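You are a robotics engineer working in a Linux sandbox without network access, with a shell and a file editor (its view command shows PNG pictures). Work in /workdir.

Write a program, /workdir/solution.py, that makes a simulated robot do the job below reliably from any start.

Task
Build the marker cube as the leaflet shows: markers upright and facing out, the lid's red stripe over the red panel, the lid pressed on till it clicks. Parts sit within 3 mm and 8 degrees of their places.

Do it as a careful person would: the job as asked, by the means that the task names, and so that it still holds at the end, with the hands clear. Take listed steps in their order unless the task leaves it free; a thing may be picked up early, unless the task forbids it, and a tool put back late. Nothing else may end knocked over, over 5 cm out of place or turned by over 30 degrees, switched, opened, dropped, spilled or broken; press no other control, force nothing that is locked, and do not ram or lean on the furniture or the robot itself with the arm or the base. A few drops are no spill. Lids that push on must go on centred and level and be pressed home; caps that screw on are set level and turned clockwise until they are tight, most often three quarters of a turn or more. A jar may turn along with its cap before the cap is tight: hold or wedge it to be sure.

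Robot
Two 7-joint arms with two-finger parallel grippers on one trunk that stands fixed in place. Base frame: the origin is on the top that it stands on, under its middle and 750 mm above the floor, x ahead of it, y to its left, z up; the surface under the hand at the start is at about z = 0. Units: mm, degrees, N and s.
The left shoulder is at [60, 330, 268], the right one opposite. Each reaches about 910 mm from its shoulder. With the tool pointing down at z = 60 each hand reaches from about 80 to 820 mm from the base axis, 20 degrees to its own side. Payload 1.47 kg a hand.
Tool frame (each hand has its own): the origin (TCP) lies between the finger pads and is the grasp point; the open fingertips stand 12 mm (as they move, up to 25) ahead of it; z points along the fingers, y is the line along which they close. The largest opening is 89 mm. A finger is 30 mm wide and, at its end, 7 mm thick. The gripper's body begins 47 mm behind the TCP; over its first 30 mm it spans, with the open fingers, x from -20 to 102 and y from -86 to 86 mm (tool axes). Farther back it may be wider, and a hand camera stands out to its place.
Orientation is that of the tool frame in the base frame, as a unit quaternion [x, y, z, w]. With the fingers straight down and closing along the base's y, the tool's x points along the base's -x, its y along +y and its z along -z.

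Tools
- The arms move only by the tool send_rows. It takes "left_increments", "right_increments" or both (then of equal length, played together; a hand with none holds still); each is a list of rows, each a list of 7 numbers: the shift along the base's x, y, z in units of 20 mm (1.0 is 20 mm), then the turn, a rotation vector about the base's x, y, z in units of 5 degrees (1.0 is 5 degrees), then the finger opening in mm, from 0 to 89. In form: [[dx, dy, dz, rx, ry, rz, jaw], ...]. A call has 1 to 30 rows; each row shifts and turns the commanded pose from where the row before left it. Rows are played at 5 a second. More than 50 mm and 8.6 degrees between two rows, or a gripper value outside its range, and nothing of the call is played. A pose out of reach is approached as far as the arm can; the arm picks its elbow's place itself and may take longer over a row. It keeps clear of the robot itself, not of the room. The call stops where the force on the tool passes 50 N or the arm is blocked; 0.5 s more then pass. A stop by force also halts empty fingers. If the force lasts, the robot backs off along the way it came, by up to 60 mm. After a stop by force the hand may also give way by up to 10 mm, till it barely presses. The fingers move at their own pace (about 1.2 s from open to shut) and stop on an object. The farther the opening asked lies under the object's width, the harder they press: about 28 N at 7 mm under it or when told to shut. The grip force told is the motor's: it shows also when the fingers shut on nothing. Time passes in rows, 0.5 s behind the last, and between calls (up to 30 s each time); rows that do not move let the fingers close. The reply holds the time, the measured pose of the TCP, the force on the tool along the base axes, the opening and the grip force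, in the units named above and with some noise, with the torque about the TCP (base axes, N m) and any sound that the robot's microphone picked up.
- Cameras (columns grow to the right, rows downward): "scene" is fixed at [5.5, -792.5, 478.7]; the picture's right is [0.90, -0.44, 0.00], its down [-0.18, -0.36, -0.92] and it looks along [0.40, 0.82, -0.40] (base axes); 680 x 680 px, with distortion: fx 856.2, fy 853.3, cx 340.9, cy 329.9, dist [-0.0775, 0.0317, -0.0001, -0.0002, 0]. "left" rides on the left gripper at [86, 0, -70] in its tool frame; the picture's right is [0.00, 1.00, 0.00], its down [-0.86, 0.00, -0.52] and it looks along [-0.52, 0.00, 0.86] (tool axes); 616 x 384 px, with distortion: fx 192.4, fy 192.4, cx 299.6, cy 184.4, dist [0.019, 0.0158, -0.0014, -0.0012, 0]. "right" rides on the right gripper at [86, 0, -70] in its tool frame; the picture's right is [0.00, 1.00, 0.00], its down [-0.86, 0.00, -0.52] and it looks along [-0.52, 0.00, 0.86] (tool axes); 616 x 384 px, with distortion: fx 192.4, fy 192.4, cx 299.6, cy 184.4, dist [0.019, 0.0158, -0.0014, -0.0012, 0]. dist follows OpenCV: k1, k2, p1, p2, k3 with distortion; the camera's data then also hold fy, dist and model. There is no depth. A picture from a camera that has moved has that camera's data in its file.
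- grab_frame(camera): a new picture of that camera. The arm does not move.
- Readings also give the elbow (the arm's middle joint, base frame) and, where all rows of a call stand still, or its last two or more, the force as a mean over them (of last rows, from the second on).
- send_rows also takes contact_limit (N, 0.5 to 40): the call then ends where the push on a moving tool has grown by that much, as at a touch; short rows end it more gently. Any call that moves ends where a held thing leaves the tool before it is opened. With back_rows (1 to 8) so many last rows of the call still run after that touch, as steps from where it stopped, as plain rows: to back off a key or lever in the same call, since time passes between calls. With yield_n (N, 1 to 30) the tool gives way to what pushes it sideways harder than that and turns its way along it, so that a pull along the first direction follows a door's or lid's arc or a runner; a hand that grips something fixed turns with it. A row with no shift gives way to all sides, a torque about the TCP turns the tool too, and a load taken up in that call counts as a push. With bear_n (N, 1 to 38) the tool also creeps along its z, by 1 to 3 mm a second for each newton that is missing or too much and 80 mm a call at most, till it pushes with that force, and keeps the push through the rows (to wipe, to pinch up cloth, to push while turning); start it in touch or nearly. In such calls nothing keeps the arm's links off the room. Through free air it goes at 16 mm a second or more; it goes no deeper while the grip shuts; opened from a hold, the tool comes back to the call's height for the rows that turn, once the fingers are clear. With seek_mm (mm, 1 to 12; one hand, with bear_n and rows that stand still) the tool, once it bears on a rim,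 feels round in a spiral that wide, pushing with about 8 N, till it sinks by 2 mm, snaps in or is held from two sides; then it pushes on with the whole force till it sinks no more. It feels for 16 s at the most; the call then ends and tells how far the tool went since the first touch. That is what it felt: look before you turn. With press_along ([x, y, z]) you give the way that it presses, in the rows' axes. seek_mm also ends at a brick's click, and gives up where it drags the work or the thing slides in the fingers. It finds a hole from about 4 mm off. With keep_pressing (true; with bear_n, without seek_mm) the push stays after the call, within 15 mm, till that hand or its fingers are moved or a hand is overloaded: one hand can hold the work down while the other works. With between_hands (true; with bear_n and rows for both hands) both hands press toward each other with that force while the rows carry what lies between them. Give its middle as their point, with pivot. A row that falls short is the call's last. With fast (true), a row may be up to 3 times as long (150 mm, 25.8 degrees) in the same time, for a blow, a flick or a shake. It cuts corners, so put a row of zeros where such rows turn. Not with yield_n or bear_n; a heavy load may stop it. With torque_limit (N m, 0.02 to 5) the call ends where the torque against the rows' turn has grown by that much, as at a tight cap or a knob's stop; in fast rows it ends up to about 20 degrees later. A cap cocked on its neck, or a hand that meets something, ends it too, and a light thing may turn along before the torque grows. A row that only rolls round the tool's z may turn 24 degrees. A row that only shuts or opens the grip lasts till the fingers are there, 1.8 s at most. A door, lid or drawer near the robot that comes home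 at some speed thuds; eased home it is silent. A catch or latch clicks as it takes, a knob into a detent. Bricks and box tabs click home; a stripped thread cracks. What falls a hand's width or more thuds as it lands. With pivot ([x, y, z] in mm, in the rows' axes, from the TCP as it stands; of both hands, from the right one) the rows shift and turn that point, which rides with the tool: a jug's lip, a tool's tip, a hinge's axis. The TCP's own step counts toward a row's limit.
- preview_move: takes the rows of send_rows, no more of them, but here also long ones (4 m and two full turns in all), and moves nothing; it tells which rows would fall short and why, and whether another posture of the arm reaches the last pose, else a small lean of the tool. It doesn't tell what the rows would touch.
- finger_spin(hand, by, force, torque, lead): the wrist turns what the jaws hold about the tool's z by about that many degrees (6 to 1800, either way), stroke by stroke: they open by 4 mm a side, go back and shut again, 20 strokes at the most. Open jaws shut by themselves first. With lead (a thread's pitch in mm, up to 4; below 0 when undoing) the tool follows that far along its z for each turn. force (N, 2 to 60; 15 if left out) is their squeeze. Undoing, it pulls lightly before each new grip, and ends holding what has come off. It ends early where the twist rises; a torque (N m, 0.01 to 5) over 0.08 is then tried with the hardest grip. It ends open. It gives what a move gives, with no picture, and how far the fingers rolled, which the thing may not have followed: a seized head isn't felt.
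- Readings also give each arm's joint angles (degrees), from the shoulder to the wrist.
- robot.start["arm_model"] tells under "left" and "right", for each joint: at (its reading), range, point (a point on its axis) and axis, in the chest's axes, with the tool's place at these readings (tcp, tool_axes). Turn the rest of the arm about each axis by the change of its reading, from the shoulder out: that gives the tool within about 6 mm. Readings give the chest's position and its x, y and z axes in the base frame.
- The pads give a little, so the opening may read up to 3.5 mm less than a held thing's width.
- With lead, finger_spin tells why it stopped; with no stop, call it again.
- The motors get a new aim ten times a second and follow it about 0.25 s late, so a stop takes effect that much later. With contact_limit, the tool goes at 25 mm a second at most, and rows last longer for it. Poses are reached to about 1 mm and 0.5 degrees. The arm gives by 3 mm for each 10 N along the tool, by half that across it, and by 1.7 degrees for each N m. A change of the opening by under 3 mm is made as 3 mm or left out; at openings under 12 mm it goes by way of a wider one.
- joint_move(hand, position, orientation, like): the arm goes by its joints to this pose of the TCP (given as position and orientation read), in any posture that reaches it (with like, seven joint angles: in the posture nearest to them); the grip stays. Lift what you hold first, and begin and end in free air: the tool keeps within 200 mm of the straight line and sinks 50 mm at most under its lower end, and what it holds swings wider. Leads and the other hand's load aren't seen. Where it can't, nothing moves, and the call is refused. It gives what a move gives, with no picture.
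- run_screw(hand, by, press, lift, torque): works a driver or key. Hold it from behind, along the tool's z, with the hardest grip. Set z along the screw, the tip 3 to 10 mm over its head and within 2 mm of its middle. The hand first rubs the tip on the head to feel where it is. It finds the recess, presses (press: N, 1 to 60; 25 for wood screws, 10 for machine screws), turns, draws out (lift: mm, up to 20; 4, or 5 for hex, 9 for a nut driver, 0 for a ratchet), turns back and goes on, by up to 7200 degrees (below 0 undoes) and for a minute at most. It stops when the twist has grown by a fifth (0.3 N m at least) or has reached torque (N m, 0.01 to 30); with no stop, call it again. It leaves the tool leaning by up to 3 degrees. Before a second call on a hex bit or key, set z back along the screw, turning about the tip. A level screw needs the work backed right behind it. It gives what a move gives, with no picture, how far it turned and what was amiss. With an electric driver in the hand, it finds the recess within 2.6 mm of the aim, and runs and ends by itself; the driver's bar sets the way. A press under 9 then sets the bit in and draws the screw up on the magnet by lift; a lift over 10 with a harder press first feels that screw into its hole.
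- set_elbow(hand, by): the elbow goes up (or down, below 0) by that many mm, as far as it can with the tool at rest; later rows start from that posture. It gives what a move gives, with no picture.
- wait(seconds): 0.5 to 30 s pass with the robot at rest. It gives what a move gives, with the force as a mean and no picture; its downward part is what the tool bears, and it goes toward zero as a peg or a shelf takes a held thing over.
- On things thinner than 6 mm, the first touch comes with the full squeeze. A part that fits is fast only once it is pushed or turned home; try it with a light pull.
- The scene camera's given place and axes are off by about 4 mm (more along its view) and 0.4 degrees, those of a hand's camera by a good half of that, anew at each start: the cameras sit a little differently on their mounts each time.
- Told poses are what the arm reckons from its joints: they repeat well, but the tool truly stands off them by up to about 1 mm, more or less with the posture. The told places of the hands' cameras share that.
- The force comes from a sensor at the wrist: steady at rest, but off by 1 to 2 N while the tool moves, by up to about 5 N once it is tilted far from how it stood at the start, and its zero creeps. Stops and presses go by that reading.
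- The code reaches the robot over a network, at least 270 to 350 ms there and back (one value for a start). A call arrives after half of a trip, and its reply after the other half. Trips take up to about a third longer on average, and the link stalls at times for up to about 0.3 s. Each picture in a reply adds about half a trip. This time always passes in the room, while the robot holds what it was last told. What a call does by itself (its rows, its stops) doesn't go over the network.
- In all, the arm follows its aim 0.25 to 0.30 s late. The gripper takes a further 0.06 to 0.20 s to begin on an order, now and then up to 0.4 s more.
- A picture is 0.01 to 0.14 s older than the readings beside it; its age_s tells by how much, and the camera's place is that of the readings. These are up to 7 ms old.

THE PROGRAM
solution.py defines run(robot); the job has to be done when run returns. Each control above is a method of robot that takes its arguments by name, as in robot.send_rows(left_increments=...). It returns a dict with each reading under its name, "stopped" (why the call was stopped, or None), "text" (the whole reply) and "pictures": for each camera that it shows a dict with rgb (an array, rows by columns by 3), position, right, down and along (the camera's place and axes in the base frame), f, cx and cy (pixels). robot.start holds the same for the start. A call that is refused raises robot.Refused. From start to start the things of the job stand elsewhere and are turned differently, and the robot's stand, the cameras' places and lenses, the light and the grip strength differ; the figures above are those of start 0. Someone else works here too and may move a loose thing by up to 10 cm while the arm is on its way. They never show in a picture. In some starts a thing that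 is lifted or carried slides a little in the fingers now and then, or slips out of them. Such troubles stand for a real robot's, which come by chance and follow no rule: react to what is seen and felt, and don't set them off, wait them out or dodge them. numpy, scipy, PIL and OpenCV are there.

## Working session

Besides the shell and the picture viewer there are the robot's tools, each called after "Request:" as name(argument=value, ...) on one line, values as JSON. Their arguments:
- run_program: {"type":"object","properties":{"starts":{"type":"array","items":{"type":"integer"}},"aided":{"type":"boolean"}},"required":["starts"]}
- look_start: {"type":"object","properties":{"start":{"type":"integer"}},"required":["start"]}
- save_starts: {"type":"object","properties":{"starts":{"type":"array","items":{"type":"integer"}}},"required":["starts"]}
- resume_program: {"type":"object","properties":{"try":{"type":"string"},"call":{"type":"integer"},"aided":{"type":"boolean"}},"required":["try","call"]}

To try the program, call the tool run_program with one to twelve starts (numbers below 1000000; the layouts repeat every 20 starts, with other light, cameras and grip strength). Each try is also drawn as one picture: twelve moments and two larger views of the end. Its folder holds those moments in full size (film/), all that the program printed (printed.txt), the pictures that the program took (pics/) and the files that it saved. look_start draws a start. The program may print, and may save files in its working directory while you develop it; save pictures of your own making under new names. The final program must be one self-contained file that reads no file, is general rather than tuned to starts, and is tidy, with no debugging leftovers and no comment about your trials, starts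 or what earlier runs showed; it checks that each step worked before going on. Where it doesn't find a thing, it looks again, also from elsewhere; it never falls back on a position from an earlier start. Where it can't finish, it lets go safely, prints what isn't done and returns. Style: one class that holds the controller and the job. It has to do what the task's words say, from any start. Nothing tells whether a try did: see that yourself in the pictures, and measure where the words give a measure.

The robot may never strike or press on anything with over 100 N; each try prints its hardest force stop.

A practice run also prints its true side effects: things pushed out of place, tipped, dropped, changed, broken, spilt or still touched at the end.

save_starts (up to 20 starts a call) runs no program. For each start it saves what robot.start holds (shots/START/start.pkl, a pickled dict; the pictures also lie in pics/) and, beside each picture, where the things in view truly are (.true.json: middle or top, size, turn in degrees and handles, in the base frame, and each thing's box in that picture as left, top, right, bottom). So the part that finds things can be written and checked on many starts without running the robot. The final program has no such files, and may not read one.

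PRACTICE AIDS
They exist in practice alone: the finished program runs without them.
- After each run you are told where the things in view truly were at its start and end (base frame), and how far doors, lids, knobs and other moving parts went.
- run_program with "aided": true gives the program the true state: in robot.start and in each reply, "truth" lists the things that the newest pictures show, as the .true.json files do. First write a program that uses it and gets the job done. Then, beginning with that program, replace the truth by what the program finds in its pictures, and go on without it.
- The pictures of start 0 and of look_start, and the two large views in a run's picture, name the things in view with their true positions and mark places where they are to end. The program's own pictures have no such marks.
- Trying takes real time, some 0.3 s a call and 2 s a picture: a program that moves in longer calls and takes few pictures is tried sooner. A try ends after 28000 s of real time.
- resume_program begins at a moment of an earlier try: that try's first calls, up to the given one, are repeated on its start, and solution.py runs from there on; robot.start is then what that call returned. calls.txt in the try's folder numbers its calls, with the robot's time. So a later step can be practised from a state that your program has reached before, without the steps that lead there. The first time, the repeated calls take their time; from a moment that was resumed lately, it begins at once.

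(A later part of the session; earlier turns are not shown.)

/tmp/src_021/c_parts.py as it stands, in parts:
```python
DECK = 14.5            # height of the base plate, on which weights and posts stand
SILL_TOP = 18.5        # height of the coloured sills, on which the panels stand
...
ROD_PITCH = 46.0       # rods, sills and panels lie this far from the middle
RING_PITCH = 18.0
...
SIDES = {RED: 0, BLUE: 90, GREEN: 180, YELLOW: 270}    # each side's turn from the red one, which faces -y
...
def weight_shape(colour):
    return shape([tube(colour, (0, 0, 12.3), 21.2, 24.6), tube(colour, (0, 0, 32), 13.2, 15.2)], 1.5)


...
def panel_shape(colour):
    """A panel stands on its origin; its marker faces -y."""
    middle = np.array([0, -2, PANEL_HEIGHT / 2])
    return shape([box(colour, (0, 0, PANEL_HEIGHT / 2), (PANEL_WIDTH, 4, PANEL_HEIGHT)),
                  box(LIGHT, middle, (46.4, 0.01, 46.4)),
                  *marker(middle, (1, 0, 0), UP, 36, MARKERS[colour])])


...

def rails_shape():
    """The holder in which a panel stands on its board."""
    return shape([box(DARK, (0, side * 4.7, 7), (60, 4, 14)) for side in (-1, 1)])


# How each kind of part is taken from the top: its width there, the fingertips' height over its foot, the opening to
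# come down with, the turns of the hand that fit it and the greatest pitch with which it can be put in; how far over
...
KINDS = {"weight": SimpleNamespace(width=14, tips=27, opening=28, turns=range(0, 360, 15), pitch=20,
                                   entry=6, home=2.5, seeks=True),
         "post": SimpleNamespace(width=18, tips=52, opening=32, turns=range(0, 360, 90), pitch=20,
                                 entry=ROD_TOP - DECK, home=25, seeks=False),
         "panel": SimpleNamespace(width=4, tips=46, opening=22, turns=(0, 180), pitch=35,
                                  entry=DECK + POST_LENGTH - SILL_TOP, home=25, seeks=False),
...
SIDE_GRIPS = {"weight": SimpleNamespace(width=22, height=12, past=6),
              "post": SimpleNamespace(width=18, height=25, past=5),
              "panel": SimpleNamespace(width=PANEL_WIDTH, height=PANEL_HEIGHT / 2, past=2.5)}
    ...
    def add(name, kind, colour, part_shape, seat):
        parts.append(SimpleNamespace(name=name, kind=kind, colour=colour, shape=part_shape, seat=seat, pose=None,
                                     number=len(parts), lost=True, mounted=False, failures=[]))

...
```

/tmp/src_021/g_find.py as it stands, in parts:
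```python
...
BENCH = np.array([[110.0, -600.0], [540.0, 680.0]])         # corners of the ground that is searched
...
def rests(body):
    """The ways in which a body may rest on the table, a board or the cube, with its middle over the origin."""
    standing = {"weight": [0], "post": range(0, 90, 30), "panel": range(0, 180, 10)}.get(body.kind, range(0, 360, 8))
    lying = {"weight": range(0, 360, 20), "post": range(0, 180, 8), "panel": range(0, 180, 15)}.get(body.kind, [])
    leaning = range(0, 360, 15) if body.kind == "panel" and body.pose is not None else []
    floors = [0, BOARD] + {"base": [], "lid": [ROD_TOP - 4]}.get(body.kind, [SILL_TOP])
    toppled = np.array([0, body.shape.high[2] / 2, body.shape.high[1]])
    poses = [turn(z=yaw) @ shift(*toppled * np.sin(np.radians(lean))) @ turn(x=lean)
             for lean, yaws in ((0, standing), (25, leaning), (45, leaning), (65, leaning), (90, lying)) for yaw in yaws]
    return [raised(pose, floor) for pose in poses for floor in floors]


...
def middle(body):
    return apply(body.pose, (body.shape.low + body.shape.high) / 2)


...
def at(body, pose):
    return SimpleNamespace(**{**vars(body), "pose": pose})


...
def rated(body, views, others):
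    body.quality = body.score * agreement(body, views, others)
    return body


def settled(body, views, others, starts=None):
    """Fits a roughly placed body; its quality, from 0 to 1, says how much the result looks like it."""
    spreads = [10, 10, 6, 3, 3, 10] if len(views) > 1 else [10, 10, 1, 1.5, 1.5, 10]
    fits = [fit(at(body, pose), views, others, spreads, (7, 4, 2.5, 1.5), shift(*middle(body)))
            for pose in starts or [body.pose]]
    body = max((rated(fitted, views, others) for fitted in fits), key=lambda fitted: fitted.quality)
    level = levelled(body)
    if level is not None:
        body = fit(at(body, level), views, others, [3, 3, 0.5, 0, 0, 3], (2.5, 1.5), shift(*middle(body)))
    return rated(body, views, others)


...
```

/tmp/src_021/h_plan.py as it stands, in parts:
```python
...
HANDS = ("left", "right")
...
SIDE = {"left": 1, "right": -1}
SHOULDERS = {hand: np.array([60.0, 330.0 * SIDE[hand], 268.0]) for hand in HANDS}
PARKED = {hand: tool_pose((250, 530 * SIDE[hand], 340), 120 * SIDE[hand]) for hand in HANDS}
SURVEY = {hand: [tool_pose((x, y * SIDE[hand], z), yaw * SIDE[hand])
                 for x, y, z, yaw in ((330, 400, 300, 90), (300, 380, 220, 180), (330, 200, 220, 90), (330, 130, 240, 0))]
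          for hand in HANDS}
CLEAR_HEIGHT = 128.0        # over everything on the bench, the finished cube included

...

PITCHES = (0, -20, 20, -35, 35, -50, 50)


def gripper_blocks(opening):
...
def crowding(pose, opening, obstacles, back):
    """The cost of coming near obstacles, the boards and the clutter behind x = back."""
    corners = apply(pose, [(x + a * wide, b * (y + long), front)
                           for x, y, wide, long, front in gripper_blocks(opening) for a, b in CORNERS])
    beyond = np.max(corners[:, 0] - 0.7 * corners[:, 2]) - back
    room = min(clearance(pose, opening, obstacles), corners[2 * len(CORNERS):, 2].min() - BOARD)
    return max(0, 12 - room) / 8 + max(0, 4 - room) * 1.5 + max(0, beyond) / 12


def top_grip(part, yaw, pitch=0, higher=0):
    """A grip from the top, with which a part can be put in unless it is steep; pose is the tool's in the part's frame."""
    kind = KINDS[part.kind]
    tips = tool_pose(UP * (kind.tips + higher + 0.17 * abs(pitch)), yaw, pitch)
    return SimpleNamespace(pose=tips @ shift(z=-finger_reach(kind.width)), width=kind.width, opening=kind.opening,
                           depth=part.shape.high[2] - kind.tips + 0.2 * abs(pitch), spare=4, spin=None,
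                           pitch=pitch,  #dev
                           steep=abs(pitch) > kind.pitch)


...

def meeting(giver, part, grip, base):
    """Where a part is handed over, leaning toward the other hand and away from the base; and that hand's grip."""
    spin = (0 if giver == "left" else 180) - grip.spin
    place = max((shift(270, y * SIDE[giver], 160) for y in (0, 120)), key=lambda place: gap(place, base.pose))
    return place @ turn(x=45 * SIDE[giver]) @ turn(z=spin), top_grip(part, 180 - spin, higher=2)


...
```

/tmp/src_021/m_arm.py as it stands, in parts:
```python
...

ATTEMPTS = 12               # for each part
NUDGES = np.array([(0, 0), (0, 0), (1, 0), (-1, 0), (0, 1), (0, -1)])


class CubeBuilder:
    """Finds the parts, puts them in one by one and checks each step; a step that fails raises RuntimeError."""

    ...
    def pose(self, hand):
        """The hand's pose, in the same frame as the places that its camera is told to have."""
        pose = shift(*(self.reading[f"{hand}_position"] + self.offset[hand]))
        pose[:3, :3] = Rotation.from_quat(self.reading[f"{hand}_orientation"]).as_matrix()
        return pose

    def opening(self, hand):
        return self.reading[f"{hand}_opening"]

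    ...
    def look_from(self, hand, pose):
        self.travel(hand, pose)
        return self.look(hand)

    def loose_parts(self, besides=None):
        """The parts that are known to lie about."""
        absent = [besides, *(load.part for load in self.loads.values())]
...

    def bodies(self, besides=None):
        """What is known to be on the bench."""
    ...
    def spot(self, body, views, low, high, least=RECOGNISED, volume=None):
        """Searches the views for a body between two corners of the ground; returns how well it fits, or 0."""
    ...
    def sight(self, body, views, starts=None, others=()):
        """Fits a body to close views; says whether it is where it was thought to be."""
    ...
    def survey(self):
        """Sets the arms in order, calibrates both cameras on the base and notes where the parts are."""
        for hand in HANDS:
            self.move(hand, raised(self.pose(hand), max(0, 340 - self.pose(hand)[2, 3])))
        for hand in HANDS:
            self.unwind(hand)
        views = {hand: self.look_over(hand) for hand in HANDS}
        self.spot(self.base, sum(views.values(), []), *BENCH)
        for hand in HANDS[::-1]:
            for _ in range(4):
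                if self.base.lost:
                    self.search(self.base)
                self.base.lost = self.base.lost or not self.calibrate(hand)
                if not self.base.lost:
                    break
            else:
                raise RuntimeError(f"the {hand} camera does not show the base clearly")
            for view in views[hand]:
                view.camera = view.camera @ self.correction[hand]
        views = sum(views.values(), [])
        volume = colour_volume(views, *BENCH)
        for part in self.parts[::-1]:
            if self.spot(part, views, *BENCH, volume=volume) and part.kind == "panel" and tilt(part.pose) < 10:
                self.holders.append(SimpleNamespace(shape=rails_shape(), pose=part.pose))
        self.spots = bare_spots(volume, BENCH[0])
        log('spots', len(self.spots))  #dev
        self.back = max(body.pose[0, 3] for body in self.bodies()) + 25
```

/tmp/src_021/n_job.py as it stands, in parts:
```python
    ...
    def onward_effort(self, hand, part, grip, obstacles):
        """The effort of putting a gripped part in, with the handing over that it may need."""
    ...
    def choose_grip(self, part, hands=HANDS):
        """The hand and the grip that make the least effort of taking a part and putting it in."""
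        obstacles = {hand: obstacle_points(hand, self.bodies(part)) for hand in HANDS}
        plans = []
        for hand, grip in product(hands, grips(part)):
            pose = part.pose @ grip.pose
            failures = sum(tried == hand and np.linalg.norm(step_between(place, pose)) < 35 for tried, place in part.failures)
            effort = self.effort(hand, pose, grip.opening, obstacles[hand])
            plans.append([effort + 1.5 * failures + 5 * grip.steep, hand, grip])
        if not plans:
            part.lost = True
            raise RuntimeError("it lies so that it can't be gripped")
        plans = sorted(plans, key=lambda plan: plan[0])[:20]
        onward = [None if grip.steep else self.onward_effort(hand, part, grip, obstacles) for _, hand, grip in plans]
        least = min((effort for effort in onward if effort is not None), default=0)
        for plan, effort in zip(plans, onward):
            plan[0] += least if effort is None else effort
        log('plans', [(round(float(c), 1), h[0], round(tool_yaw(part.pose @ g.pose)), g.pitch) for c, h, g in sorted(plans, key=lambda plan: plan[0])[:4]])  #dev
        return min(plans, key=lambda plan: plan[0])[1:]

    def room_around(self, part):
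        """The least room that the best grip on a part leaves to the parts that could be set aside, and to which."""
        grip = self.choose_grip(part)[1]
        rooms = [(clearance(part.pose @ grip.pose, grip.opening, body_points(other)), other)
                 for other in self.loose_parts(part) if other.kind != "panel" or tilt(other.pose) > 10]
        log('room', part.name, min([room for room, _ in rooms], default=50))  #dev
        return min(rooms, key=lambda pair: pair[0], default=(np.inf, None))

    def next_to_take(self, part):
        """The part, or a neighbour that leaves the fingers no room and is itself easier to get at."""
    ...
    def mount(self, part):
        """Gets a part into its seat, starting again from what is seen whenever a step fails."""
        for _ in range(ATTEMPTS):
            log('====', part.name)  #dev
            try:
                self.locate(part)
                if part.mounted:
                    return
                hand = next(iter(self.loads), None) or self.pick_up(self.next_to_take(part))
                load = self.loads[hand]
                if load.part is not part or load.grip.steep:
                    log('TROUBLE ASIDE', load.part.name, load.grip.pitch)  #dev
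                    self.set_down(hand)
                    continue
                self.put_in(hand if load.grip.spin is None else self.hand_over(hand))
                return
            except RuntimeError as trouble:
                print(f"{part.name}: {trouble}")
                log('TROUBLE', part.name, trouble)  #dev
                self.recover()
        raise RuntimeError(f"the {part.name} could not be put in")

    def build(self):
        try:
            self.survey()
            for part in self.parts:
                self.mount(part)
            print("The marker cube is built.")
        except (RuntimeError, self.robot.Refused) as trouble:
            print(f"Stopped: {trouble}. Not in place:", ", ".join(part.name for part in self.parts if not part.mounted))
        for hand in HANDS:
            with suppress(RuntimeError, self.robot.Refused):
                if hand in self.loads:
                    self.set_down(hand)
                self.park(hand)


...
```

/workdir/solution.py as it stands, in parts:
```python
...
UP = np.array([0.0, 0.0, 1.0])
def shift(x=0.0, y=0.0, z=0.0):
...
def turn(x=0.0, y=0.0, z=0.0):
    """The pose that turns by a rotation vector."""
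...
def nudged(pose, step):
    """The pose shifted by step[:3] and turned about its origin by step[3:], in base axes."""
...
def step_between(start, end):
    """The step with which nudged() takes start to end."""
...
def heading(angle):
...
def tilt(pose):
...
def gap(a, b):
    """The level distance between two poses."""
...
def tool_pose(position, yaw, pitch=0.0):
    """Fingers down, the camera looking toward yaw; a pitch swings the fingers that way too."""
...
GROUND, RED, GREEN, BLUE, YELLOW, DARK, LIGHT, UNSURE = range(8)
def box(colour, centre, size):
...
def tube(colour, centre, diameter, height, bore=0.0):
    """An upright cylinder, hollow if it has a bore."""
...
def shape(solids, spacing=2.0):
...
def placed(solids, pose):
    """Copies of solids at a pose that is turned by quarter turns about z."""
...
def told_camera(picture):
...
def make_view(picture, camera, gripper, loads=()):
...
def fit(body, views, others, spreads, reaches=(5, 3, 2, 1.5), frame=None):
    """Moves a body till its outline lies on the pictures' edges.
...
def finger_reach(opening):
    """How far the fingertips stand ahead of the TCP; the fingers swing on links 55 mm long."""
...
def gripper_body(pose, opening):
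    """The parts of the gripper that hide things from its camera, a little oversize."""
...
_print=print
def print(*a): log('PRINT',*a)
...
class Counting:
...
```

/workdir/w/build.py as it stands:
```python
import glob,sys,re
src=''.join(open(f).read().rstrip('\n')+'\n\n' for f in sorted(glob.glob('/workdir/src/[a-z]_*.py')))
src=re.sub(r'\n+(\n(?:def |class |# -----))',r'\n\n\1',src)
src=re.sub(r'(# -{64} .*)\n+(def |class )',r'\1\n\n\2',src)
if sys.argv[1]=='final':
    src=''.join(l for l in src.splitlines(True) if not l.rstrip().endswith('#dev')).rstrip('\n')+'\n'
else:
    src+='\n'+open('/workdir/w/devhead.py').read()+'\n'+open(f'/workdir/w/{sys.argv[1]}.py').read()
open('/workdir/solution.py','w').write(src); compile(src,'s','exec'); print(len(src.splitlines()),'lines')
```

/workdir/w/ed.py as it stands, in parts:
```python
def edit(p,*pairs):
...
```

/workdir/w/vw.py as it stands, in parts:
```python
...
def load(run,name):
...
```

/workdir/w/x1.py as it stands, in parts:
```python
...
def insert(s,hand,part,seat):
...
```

View /tmp/a.png

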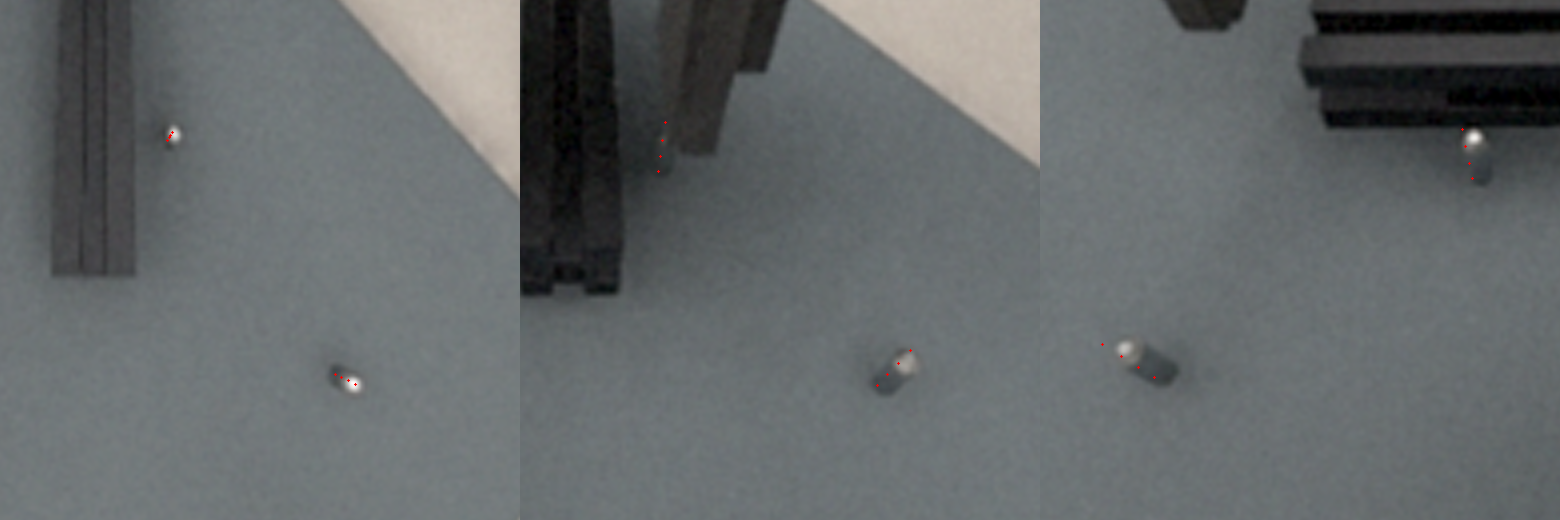

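```bash
cd /workdir/w; cat > e5.py <<'EOF'
from ed import edit
edit('c_parts.py',
(('def rails_shape():','# How each kind'),'''def holder_shape(kind):
    """The peg or the pair of rails that keeps a part upright on its board."""
    if kind == "post":
        return shape([tube(DARK, (0, 0, 7), 5, 14)])
    return shape([box(DARK, (0, side * 4.7, 7), (60, 4, 14)) for side in (-1, 1)])


'''))
edit('m_arm.py',
('''            if self.spot(part, views, *BENCH, volume=volume) and part.kind == "panel" and tilt(part.pose) < 10:
                self.holders.append(SimpleNamespace(shape=rails_shape(), pose=part.pose))''',
'''            if self.spot(part, views, *BENCH, volume=volume) and part.kind in ("post", "panel") and tilt(part.pose) < 10:
                self.holders.append(SimpleNamespace(shape=holder_shape(part.kind), pose=part.pose))'''))
edit('h_plan.py',
('''max(0, 4 - room) * 1.5 + max(0, beyond) / 12''','''1.5 * max(0, 4 - room) + 4 * max(0, -room) + max(0, beyond) / 12'''),
(('def top_grip(','def meeting('),'''def top_grip(part, yaw, pitch=0, aside=0, higher=0):
    """A grip from the top; its pose is the tool's in the part's frame.

    With a makeshift grip a part can't be put in, only moved to where it is easier to take.
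    """
    kind = KINDS[part.kind]
    tips = tool_pose((aside, 0, kind.tips + higher + 0.17 * abs(pitch)), yaw, pitch)
    return SimpleNamespace(pose=tips @ shift(z=-finger_reach(kind.width)), width=kind.width, opening=kind.opening,
                           depth=part.shape.high[2] - kind.tips + 0.2 * abs(pitch), spare=4, spin=None,
                           pitch='%d/%d/%d' % (pitch, aside, higher) if pitch or aside or higher else 0,  #dev
                           makeshift=abs(pitch) > kind.pitch or higher > 5)


def side_grip(part, spin, roll=0, pitch=0, higher=0):
    """A grip from the side, which leaves the top free for the other hand unless it is makeshift."""
    side, length, on_ends = SIDE_GRIPS[part.kind], part.shape.high[2], roll % 180 != 0
    width, height = (length, length / 2) if on_ends else (side.width, side.height + higher)
    tips = (turn(z=spin) @ tool_pose((0, -side.past, height), -90, 90) @ turn(z=roll)
            @ shift(x=0.2 * pitch, z=-0.17 * abs(pitch)) @ turn(y=pitch))
    return SimpleNamespace(pose=tips @ shift(z=-finger_reach(width)), width=width, opening=min(89, width + 13),
                           depth=part.shape.high[1] + side.past + 0.2 * abs(pitch), spare=side.past, spin=spin,
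                           pitch='s%d/%d/%d' % (pitch, roll, higher),  #dev
                           makeshift=on_ends or pitch != 0 or higher != 0)


def grips(part):
    """The grips with which the fingers point roughly down on a part as it rests."""
    kind, found = KINDS[part.kind], []
    if tilt(part.pose) < 45:
        places, pitches = (EDGE_PLACES, PITCHES[:5]) if part.kind == "panel" else ([()], PITCHES)
        found += [top_grip(part, yaw, pitch, *place) for yaw, pitch, place in product(kind.turns, pitches, places)]
    if tilt(part.pose) > 25 and part.kind in SIDE_GRIPS:
        spin = min(kind.turns, key=lambda spin: (part.pose @ side_grip(part, spin).pose)[2, 2])
        found += [side_grip(part, spin, roll, pitch) for roll, pitch in product(range(0, 360, 90), PITCHES)]
        found += [side_grip(part, spin, roll, higher=30) for roll in (0, 180) if part.kind == "post"]
    return [grip for grip in found if tilt(part.pose @ grip.pose) > 125]


'''),
('''PITCHES = (0, -20, 20, -35, 35, -50, 50)
''','''PITCHES = (0, -20, 20, -35, 35, -50, 50)
EDGE_PLACES = ((0, 0), (-28, 8), (28, 8), (0, 18))      # how far aside and how much higher a panel may be pinched
'''))
edit('n_job.py',
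('effort + 1.5 * failures + 5 * grip.steep','effort + 2.5 * failures + 5 * grip.makeshift'),
('None if grip.steep else','None if grip.makeshift else'),
('load.grip.steep','load.grip.makeshift'),
('''                 for other in self.loose_parts(part) if other.kind != "panel" or tilt(other.pose) > 10]''','''                 for other in self.loose_parts(part)]'''),
('''leaves to the parts that could be set aside, and to which''','''leaves to another loose part, and to which'''))
edit('g_find.py',
('''    if level is not None:
        body = fit(at(body, level), views, others, [3, 3, 0.5, 0, 0, 3], (2.5, 1.5), shift(*middle(body)))
    return rated(body, views, others)''','''    if level is None:
        return body
    resting = fit(at(body, level), views, others, [3, 3, 0.5, 0, 0, 3], (2.5, 1.5), shift(*middle(body)))
    return resting if rated(resting, views, others).quality > body.quality - 0.12 else body'''))
EOF
PYTHONPATH=. python e5.py; cd ..; python w/build.py full; cat > w/p2.py <<'EOF'
# plan from a logged state: p2.py run view name [refit view ids]
import sys,pickle,glob; sys.path.insert(0,'/workdir/w')
exec(open('/workdir/solution.py').read())
log=lambda *a: _print(*a)
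def L(n): return pickle.load(open(glob.glob(f'/workdir/runs/{sys.argv[1]}*/v{n:03d}.pkl')[0],'rb'))
s=CubeBuilder(SimpleNamespace(start={}))
for (n,p,m),b in zip(L(21)['bodies'][1:],s.parts):
    if b.kind in('post','panel') and p is not None: s.holders.append(SimpleNamespace(shape=holder_shape(b.kind),pose=p))
for (n,p,m),b in zip(L(int(sys.argv[2]))['bodies'],[s.base,*s.parts]):
    b.pose=p; b.lost=p is None
    if m: b.mounted=True; s.base.shape=shape(s.base.shape.solids+placed(b.shape.solids,b.seat))
s.back=max(b.pose[0,3] for b in s.bodies())+25
V=[]
for n in sys.argv[3:]:
    d=L(int(n)); V.append(make_view(d['picture'],d['camera'],gripper_body(d['tool'],d['opening'])))
if V:
    for b in s.loose_parts():
        if b.kind=='panel': s.sight(b,V)
part=next(p for p in s.parts if not p.mounted)
t=_time.time(); n=s.next_to_take(part); _print(part.name,'->',n.name,_time.time()-t)
EOF
cd w; python p2.py 022_start319 80 66 67 68; python p2.py 022_start315 102 85 86 87; python p2.py 022_start318 71; python p2.py 022_start307 85;
```

```text
1567 lines
sight yellow panel (274.04 -370.63 9.32 y-89.7 t38.9) moved [ 0.  -0.  -0.  -0.  -0.1  0. ] q 0.954540550718831 0.9880358923230309 1003
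sight green panel (374.79 -357.65 8.01 y-90.0 t0.0) moved [ 0.  0.  0.  0. -0.  0.] q 0.8843538118518304 0.9910044977511244 667
sight blue panel (209.91 -356.83 7.80 y-89.5 t0.0) moved [-0.  0.  0.  0.  0. -0.] q 0.9267874336335179 0.9786324786324786 234
sight red panel (320.10 -358.70 7.92 y-90.0 t4.4) moved [-5.3 -0.5  0.5 -0.5  4.4 -0.5] q 0.9523074749708176 1.0 151
plans [(7.2, 'r', -180, 's-50/180/0'), (21.0, 'r', 0, 's50/0/0'), (30.0, 'r', -180, 's-35/180/0'), (35.4, 'r', -89, '-35/28/8')]
room yellow panel 13.57249623658575
yellow panel -> yellow panel 0.1576218605041504
sight yellow panel (275.13 -271.25 8.54 y-78.7 t12.6) moved [ 0.  -0.  -0.  -0.  -0.1 -0. ] q 0.969585411674314 0.9823008849557522 452
sight green panel (424.67 -308.29 8.16 y-90.0 t0.0) moved [ 0.   0.3  0.2 -0.  -0.  -0.1] q 0.8514259278307131 0.9923430321592649 653
sight blue panel (254.16 -308.78 7.88 y-89.9 t0.0) moved [-0.3 -2.2 -0.6 -0.  -0.  -0.8] q 0.6401417788277705 0.8935185185185185 216
sight red panel (369.67 -308.37 8.18 y-90.1 t0.0) moved [-0.1  0.3  0.   0.   0.  -0.1] q 0.9515108269732759 0.9852216748768473 609
plans [(17.8, 'r', -79, '35/-28/8'), (17.9, 'r', -79, '20/-28/8'), (18.5, 'l', -259, '-20/-28/8'), (21.9, 'r', -79, '35/0/18')]
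room yellow panel 5.759590507734941
yellow panel -> yellow panel 0.09539461135864258
plans [(8.4, 'l', -217, 's0/270/0'), (10.6, 'l', -217, 's-20/270/0'), (11.2, 'l', -37, 's-20/90/0'), (11.2, 'l', -217, 's20/270/0')]
room corner post 50.0
corner post -> corner post 0.07874703407287598
plans [(8.4, 'r', -179, 's35/0/0'), (9.3, 'r', -179, 's0/0/0'), (9.4, 'r', -179, 's50/0/0'), (9.9, 'l', 1, 's-50/180/0')]
room green panel 23.161408236478906
green panel -> green panel 0.06978511810302734
```

```bash
cd /workdir/w; python p1.py 0 1 2 3 4 5 6 7 8 9 10 11 12 13 14 15 16 17 18 19 2>&1 | sed 's/ r50//g' | cut -c1-200
```

```text
L0  |br 0.9l r18 |br 3.4lps0/180/0 r16 |st 2.8lp20/0/0 |co 1.0l r33 |co 0.9l r32 |co 0.8l r32 |co 0.7l |ye 2.2r r9 |gr 1.5r r9 |bl 4.5rp20/0/0 r49 |re 1.5r |li 1.1r rinf
L1  |br 1.0l r15 |br 1.0l r19 |st 0.7l |co 1.0l r32 |co 1.0l r32 |co 0.9l r32 |co 0.9l |ye 1.9r r9 |gr 1.5r r9 |bl 2.0r r49 |re 1.3r |li 1.1r rinf
L2  |br 1.0l r19 |br 1.2l r14 |st 0.7l |co 1.0l r32 |co 0.9l r32 |co 0.8l r32 |co 0.8l |ye 2.0r r9 |gr 1.6r r9 |bl 1.4r r49 |re 1.4r |li 0.7r rinf
L3  |br 0.6l r13 |br 3.7lps0/180/0 r17 |st 3.0lp20/0/0 r41 |co 0.8l r32 |co 0.9l r32 |co 0.8l r32 |co 0.8l |ye 1.8r r9 |gr 3.2r r9 |bl 2.7rp20/0/0 r49 |re 1.1r |li 0.7l rinf
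L4  |br 1.2l r10 |br 1.1l r37 |st 8.9lps-20/90/0 |co 1.0l r32 |co 0.9l r32 |co 1.0l r32 |co 0.8l |ye 1.4r r9 |gr 1.9r r9 |bl 2.3r r49 |re 1.7r |li 1.0r rinf
L5  |br 0.9l r19 |br 0.9l r19 |st 3.1lp20/0/0 |co 1.0l r32 |co 0.9l r32 |co 1.0l r32 |co 1.0l |ye 1.7r r9 |gr 2.0r r9 |bl 2.3r r48 |re 1.1r |li 1.4l rinf
L6  |br 2.4lp20/0/0 r12 |br 0.8l r30 |st 3.5lp20/0/0 |co 1.0l r32 |co 0.9l r32 |co 0.8l r32 |co 0.8l |ye 2.1l r9 |gr 1.5r r9 |bl 4.1rp20/0/0 r49 |re 2.3r |li 1.2l rinf
L7  |br 0.8l r15 |br 1.2r r14 |st 3.0lp20/0/0 r48 |co 0.8l r32 |co 0.8l r32 |co 0.8l r33 |co 0.8l |ye 1.8r r9 |gr 2.0r r9 |bl 9.0rp20/0/0 r49 |re 1.2r |li 1.0r rinf
L8  |br 1.1l r10 |br 3.4lps0/0/0 r30 |st 1.6l r47 |co 0.9l r32 |co 0.9l r32 |co 0.9l r32 |co 0.9l |ye 1.6r r9 |gr 2.0r r9 |bl 2.4r r49 |re 1.2r |li 1.2r rinf
L9  |br 1.2l r11 |br 3.3lps0/0/0 r29 |st 3.2lps0/180/0 |co 0.9l r32 |co 1.0l r32 |co 0.9l r32 |co 0.9r |ye 1.7r r9 |gr 2.0r r9 |bl 1.0r r49 |re 1.4r |li 1.0r rinf
L10  |br 0.9l r13 |br 1.1l r22 |st 0.7l |co 0.9l r32 |co 0.9l r32 |co 0.9l r32 |co 0.9l |ye 1.8r r9 |gr 1.9r r9 |bl 2.5r r49 |re 1.1r |li 1.1r rinf
L11  |br 0.7l r30 |br 1.2l r12 |st 1.1l r41 |co 1.0l r32 |co 1.0l r32 |co 0.9l r32 |co 0.8l |ye 2.0r r9 |gr 1.5r r9 |bl 2.1r r49 |re 1.4r |li 1.1l rinf
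L12  |br 0.9l r15 |br 0.9l r30 |st 8.8lps-20/270/0 |co 1.0l r32 |co 1.0l r32 |co 0.9l r32 |co 0.9l |ye 2.0r r9 |gr 2.1r r9 |bl 2.0r r49 |re 1.3r |li 1.1r rinf
L13  |br 0.9l r15 |br 0.7l r39 |st 3.5rps0/0/0 |co 1.0l r32 |co 0.8l r32 |co 0.9l r32 |co 0.8l |ye 1.5r r9 |gr 1.9r r9 |bl 2.4r r49 |re 1.8r |li 1.1r rinf
L14  |br 1.0l r17 |br 1.1l r15 |st 8.8lps-20/0/0 |co 1.1l r31 |co 1.0l r32 |co 0.9l r32 |co 0.9l |ye 2.0r r9 |gr 1.5r r9 |bl 2.1r r49 |re 1.5r |li 1.0r rinf
L15  |br 0.7l r30 |br 0.8l r30 |st 2.7lp20/0/0 |co 1.0l r32 |co 0.9l r32 |co 1.0l r32 |co 0.8l |ye 1.4r r9 |gr 1.8r r9 |bl 2.4r r49 |re 1.7r |li 1.1r rinf
L16  |br 0.7l r16 |br 1.2l r19 |st 2.5lp20/0/0 |co 1.0l r32 |co 0.9l r32 |co 0.9l r32 |co 0.8l |ye 1.7r r9 |gr 1.7r r9 |bl 2.3r r49 |re 1.6r |li 1.2r rinf
L17  |br 0.7l r19 |br 1.2l r12 |st 0.7l r30 |co 0.9l r32 |co 1.0l r32 |co 0.9l r32 |co 0.9l |ye 1.9r r9 |gr 1.9r r9 |bl 1.8r r49 |re 1.2r |li 1.1l rinf
L18  |br 0.7l r28 |br 3.2lps0/180/0 r22 |st 1.1l r43 |co 1.0l r32 |co 0.9l r32 |co 0.9l r32 |co 0.8l |ye 1.4r r9 |gr 1.9r r9 |bl 2.3r r49 |re 1.7r |li 1.3r rinf
L19  |br 1.0l r14 |br 1.6l r13 |st 2.7lp20/0/0 |co 1.0l r32 |co 0.9l r32 |co 0.8l r32 |co 0.8l |ye 2.1r r9 |gr 1.5r r9 |bl 4.7rp20/0/0 r49 |re 1.3r |li 0.7r rinf
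```

```bash
cd /workdir; python w/build.py final; awk 'length>120{print FILENAME":"FNR": "length}' src/*.py | while IFS=: read f n l; do sed -n "${n}p" $f | grep -v '#dev$' | sed "s|^ *|$f:$n:$l |"; done; python -m pyflakes solution.py 2>&1 | head; python - <<'EOF'
import re,ast
s=open('/workdir/solution.py').read(); t=ast.parse(s)
names=[n.name for n in ast.walk(t) if isinstance(n,ast.FunctionDef)]+[x.id for n in t.body if isinstance(n,ast.Assign) for y in n.targets for x in ast.walk(y) if isinstance(x,ast.Name)]
print([n for n in names if len(re.findall(r'\b'+n+r'\b',s))<2])
EOF
```

```text
1510 lines
src/c_parts.py:97: 122 add(f"{metals[ring]} weight", "weight", ring, weight_shape(ring), shift(x * RING_PITCH, y * RING_PITCH, DECK))
src/c_parts.py:101: 122 add(f"{name} panel", "panel", colour, panel_shape(colour), turn(z=SIDES[colour]) @ shift(0, -ROD_PITCH, SILL_TOP))
src/e_see.py:191: 122 return [shift(*off) @ camera @ nudged(np.eye(4), step[:6]) for camera, off in zip(told, step[12:].reshape(-1, 3))]
src/g_find.py:86: 121 for lean, yaws in ((0, standing), (25, leaning), (45, leaning), (65, leaning), (90, lying)) for yaw in yaws]
src/h_plan.py:10: 122 for x, y, z, yaw in ((330, 400, 300, 90), (300, 380, 220, 180), (330, 200, 220, 90), (330, 130, 240, 0))]
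src/m_arm.py:138: 126 view = make_view(picture, told_camera(picture) @ self.correction[hand], gripper_body(tool, self.opening(hand)), loads)
src/m_arm.py:149: 121 return [part for part in self.parts if not (part.mounted or part.lost or any(part is other for other in absent))]
src/m_arm.py:245: 130 for roll, back, height in ((-120, 20, 300), (-90, 60, 145), (-30, 10, 145), (30, 60, 145), (90, 10, 145), (100, 40, 300)):
src/m_arm.py:247: 121 views.append(self.look_from(hand, tool_pose(self.base.pose[:3, 3] + back * heading(yaw) + height * UP, yaw)))
src/m_arm.py:276: 121 if self.spot(part, views, *BENCH, volume=volume) and part.kind in ("post", "panel") and tilt(part.pose) < 10:
src/n_job.py:27: 126 failures = sum(tried == hand and np.linalg.norm(step_between(place, pose)) < 35 for tried, place in part.failures)
src/n_job.py:34: 121 onward = [None if grip.makeshift else self.onward_effort(hand, part, grip, obstacles) for _, hand, grip in plans]
src/n_job.py:163: 122 return gap(spot, self.pose(hand)) / 10 + max(0, 110 - room) + max(0, 260 - gap(spot, shift(*SHOULDERS[hand])))
python3.13: No module named pyflakes
['run', '__init__']
```

```bash
cd /workdir/w; cat > e6.py <<'EOF'
from ed import edit
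edit('c_parts.py',
('''            add(f"{metals[ring]} weight", "weight", ring, weight_shape(ring), shift(x * RING_PITCH, y * RING_PITCH, DECK))''',
'''            seat = shift(x * RING_PITCH, y * RING_PITCH, DECK)
            add(f"{metals[ring]} weight", "weight", ring, weight_shape(ring), seat)'''),
('''        add(f"{name} panel", "panel", colour, panel_shape(colour), turn(z=SIDES[colour]) @ shift(0, -ROD_PITCH, SILL_TOP))''',
'''        seat = turn(z=SIDES[colour]) @ shift(0, -ROD_PITCH, SILL_TOP)
        add(f"{name} panel", "panel", colour, panel_shape(colour), seat)'''))
edit('e_see.py',
('''        return [shift(*off) @ camera @ nudged(np.eye(4), step[:6]) for camera, off in zip(told, step[12:].reshape(-1, 3))]''',
'''        correction = nudged(np.eye(4), step[:6])
        return [shift(*off) @ camera @ correction for camera, off in zip(told, step[12:].reshape(-1, 3))]'''))
edit('g_find.py',
('''    poses = [turn(z=yaw) @ shift(*toppled * np.sin(np.radians(lean))) @ turn(x=lean)
             for lean, yaws in ((0, standing), (25, leaning), (45, leaning), (65, leaning), (90, lying)) for yaw in yaws]''',
'''    yaws = {0: standing, 25: leaning, 45: leaning, 65: leaning, 90: lying}
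    poses = [turn(z=yaw) @ shift(*toppled * np.sin(np.radians(lean))) @ turn(x=lean)
             for lean in yaws for yaw in yaws[lean]]'''))
edit('h_plan.py',
(('SURVEY = {','CLEAR_HEIGHT ='),'''VIEWPOINTS = ((330, 400, 300, 90), (300, 380, 220, 180), (330, 200, 220, 90), (330, 130, 240, 0))
SURVEY = {hand: [tool_pose((x, y * SIDE[hand], z), yaw * SIDE[hand]) for x, y, z, yaw in VIEWPOINTS] for hand in HANDS}
'''))
edit('m_arm.py',
('''        view = make_view(picture, told_camera(picture) @ self.correction[hand], gripper_body(tool, self.opening(hand)), loads)''',
'''        camera = told_camera(picture) @ self.correction[hand]
        view = make_view(picture, camera, gripper_body(tool, self.opening(hand)), loads)'''),
('''        return [part for part in self.parts if not (part.mounted or part.lost or any(part is other for other in absent))]''',
'''        return [part for part in self.parts
                if not (part.mounted or part.lost or any(part is other for other in absent))]'''),
('''        for roll, back, height in ((-120, 20, 300), (-90, 60, 145), (-30, 10, 145), (30, 60, 145), (90, 10, 145), (100, 40, 300)):''',
'''        for roll, back, height in CALIBRATION:'''),
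('''            views.append(self.look_from(hand, tool_pose(self.base.pose[:3, 3] + back * heading(yaw) + height * UP, yaw)))''',
'''            place = self.base.pose[:3, 3] + back * heading(yaw) + height * UP
            views.append(self.look_from(hand, tool_pose(place, yaw)))'''),
('''            if self.spot(part, views, *BENCH, volume=volume) and part.kind in ("post", "panel") and tilt(part.pose) < 10:''',
'''            found = self.spot(part, views, *BENCH, volume=volume)
            if found and part.kind in ("post", "panel") and tilt(part.pose) < 10:'''),
('''ATTEMPTS = 12               # for each part
NUDGES = np.array([(0, 0), (0, 0), (1, 0), (-1, 0), (0, 1), (0, -1)])
''','''ATTEMPTS = 12               # for each part
NUDGES = np.array([(0, 0), (0, 0), (1, 0), (-1, 0), (0, 1), (0, -1)])       # where a part is tried, round its seat

# The views of the base on which a camera is calibrated: the wrist's roll, how far ahead the hand is and how high.
CALIBRATION = ((-120, 20, 300), (-90, 60, 145), (-30, 10, 145), (30, 60, 145), (90, 10, 145), (100, 40, 300))
'''))
edit('n_job.py',
('''            failures = sum(tried == hand and np.linalg.norm(step_between(place, pose)) < 35 for tried, place in part.failures)''',
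'''            failures = sum(np.linalg.norm(step_between(place, pose)) < 35
                           for tried, place in part.failures if tried == hand)'''),
('''        onward = [None if grip.makeshift else self.onward_effort(hand, part, grip, obstacles) for _, hand, grip in plans]''',
'''        onward = [None if grip.makeshift else self.onward_effort(hand, part, grip, obstacles)
                  for _, hand, grip in plans]'''),
('''            return gap(spot, self.pose(hand)) / 10 + max(0, 110 - room) + max(0, 260 - gap(spot, shift(*SHOULDERS[hand])))''',
'''            reach = gap(spot, shift(*SHOULDERS[hand]))
            return gap(spot, self.pose(hand)) / 10 + max(0, 110 - room) + max(0, 260 - reach)'''),
('''            except RuntimeError as trouble:
                print(f"{part.name}: {trouble}")''','''            except (RuntimeError, self.robot.Refused) as trouble:
                print(f"{part.name}: {trouble}")'''),
('''            print(f"Stopped: {trouble}. Not in place:", ", ".join(part.name for part in self.parts if not part.mounted))''',
'''            missing = ", ".join(part.name for part in self.parts if not part.mounted)
            print(f"Stopped: {trouble}. Not in place: {missing}.")'''))
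EOF
PYTHONPATH=. python e6.py; cd ..; python w/build.py final; awk 'length>120' solution.py; cat > w/lift.py <<'EOF'
exec(open('/workdir/w/drop.py').read().split('def run(')[0])
DROP_P=dict(weight=0,post=.2,panel=.65,lid=0)
ATTEMPTS=9
class Lifter(Dropper):
    def close_on(s,hand,part,grip,**o):
        first=id(part) not in s.done
        load=super().close_on(hand,part,grip,**o)
        if first and s.count is not None: s.count=int(s.rng.integers(10,15))
        return load
    def mount(s,part):
        if part.kind in('weight','lid'): part.lost=True; part.pose=None; return
        super().mount(part)
def run(robot):
    Lifter(Counting(robot)).build()
EOF
python w/build.py lift
```

```text
1524 lines
1593 lines
```

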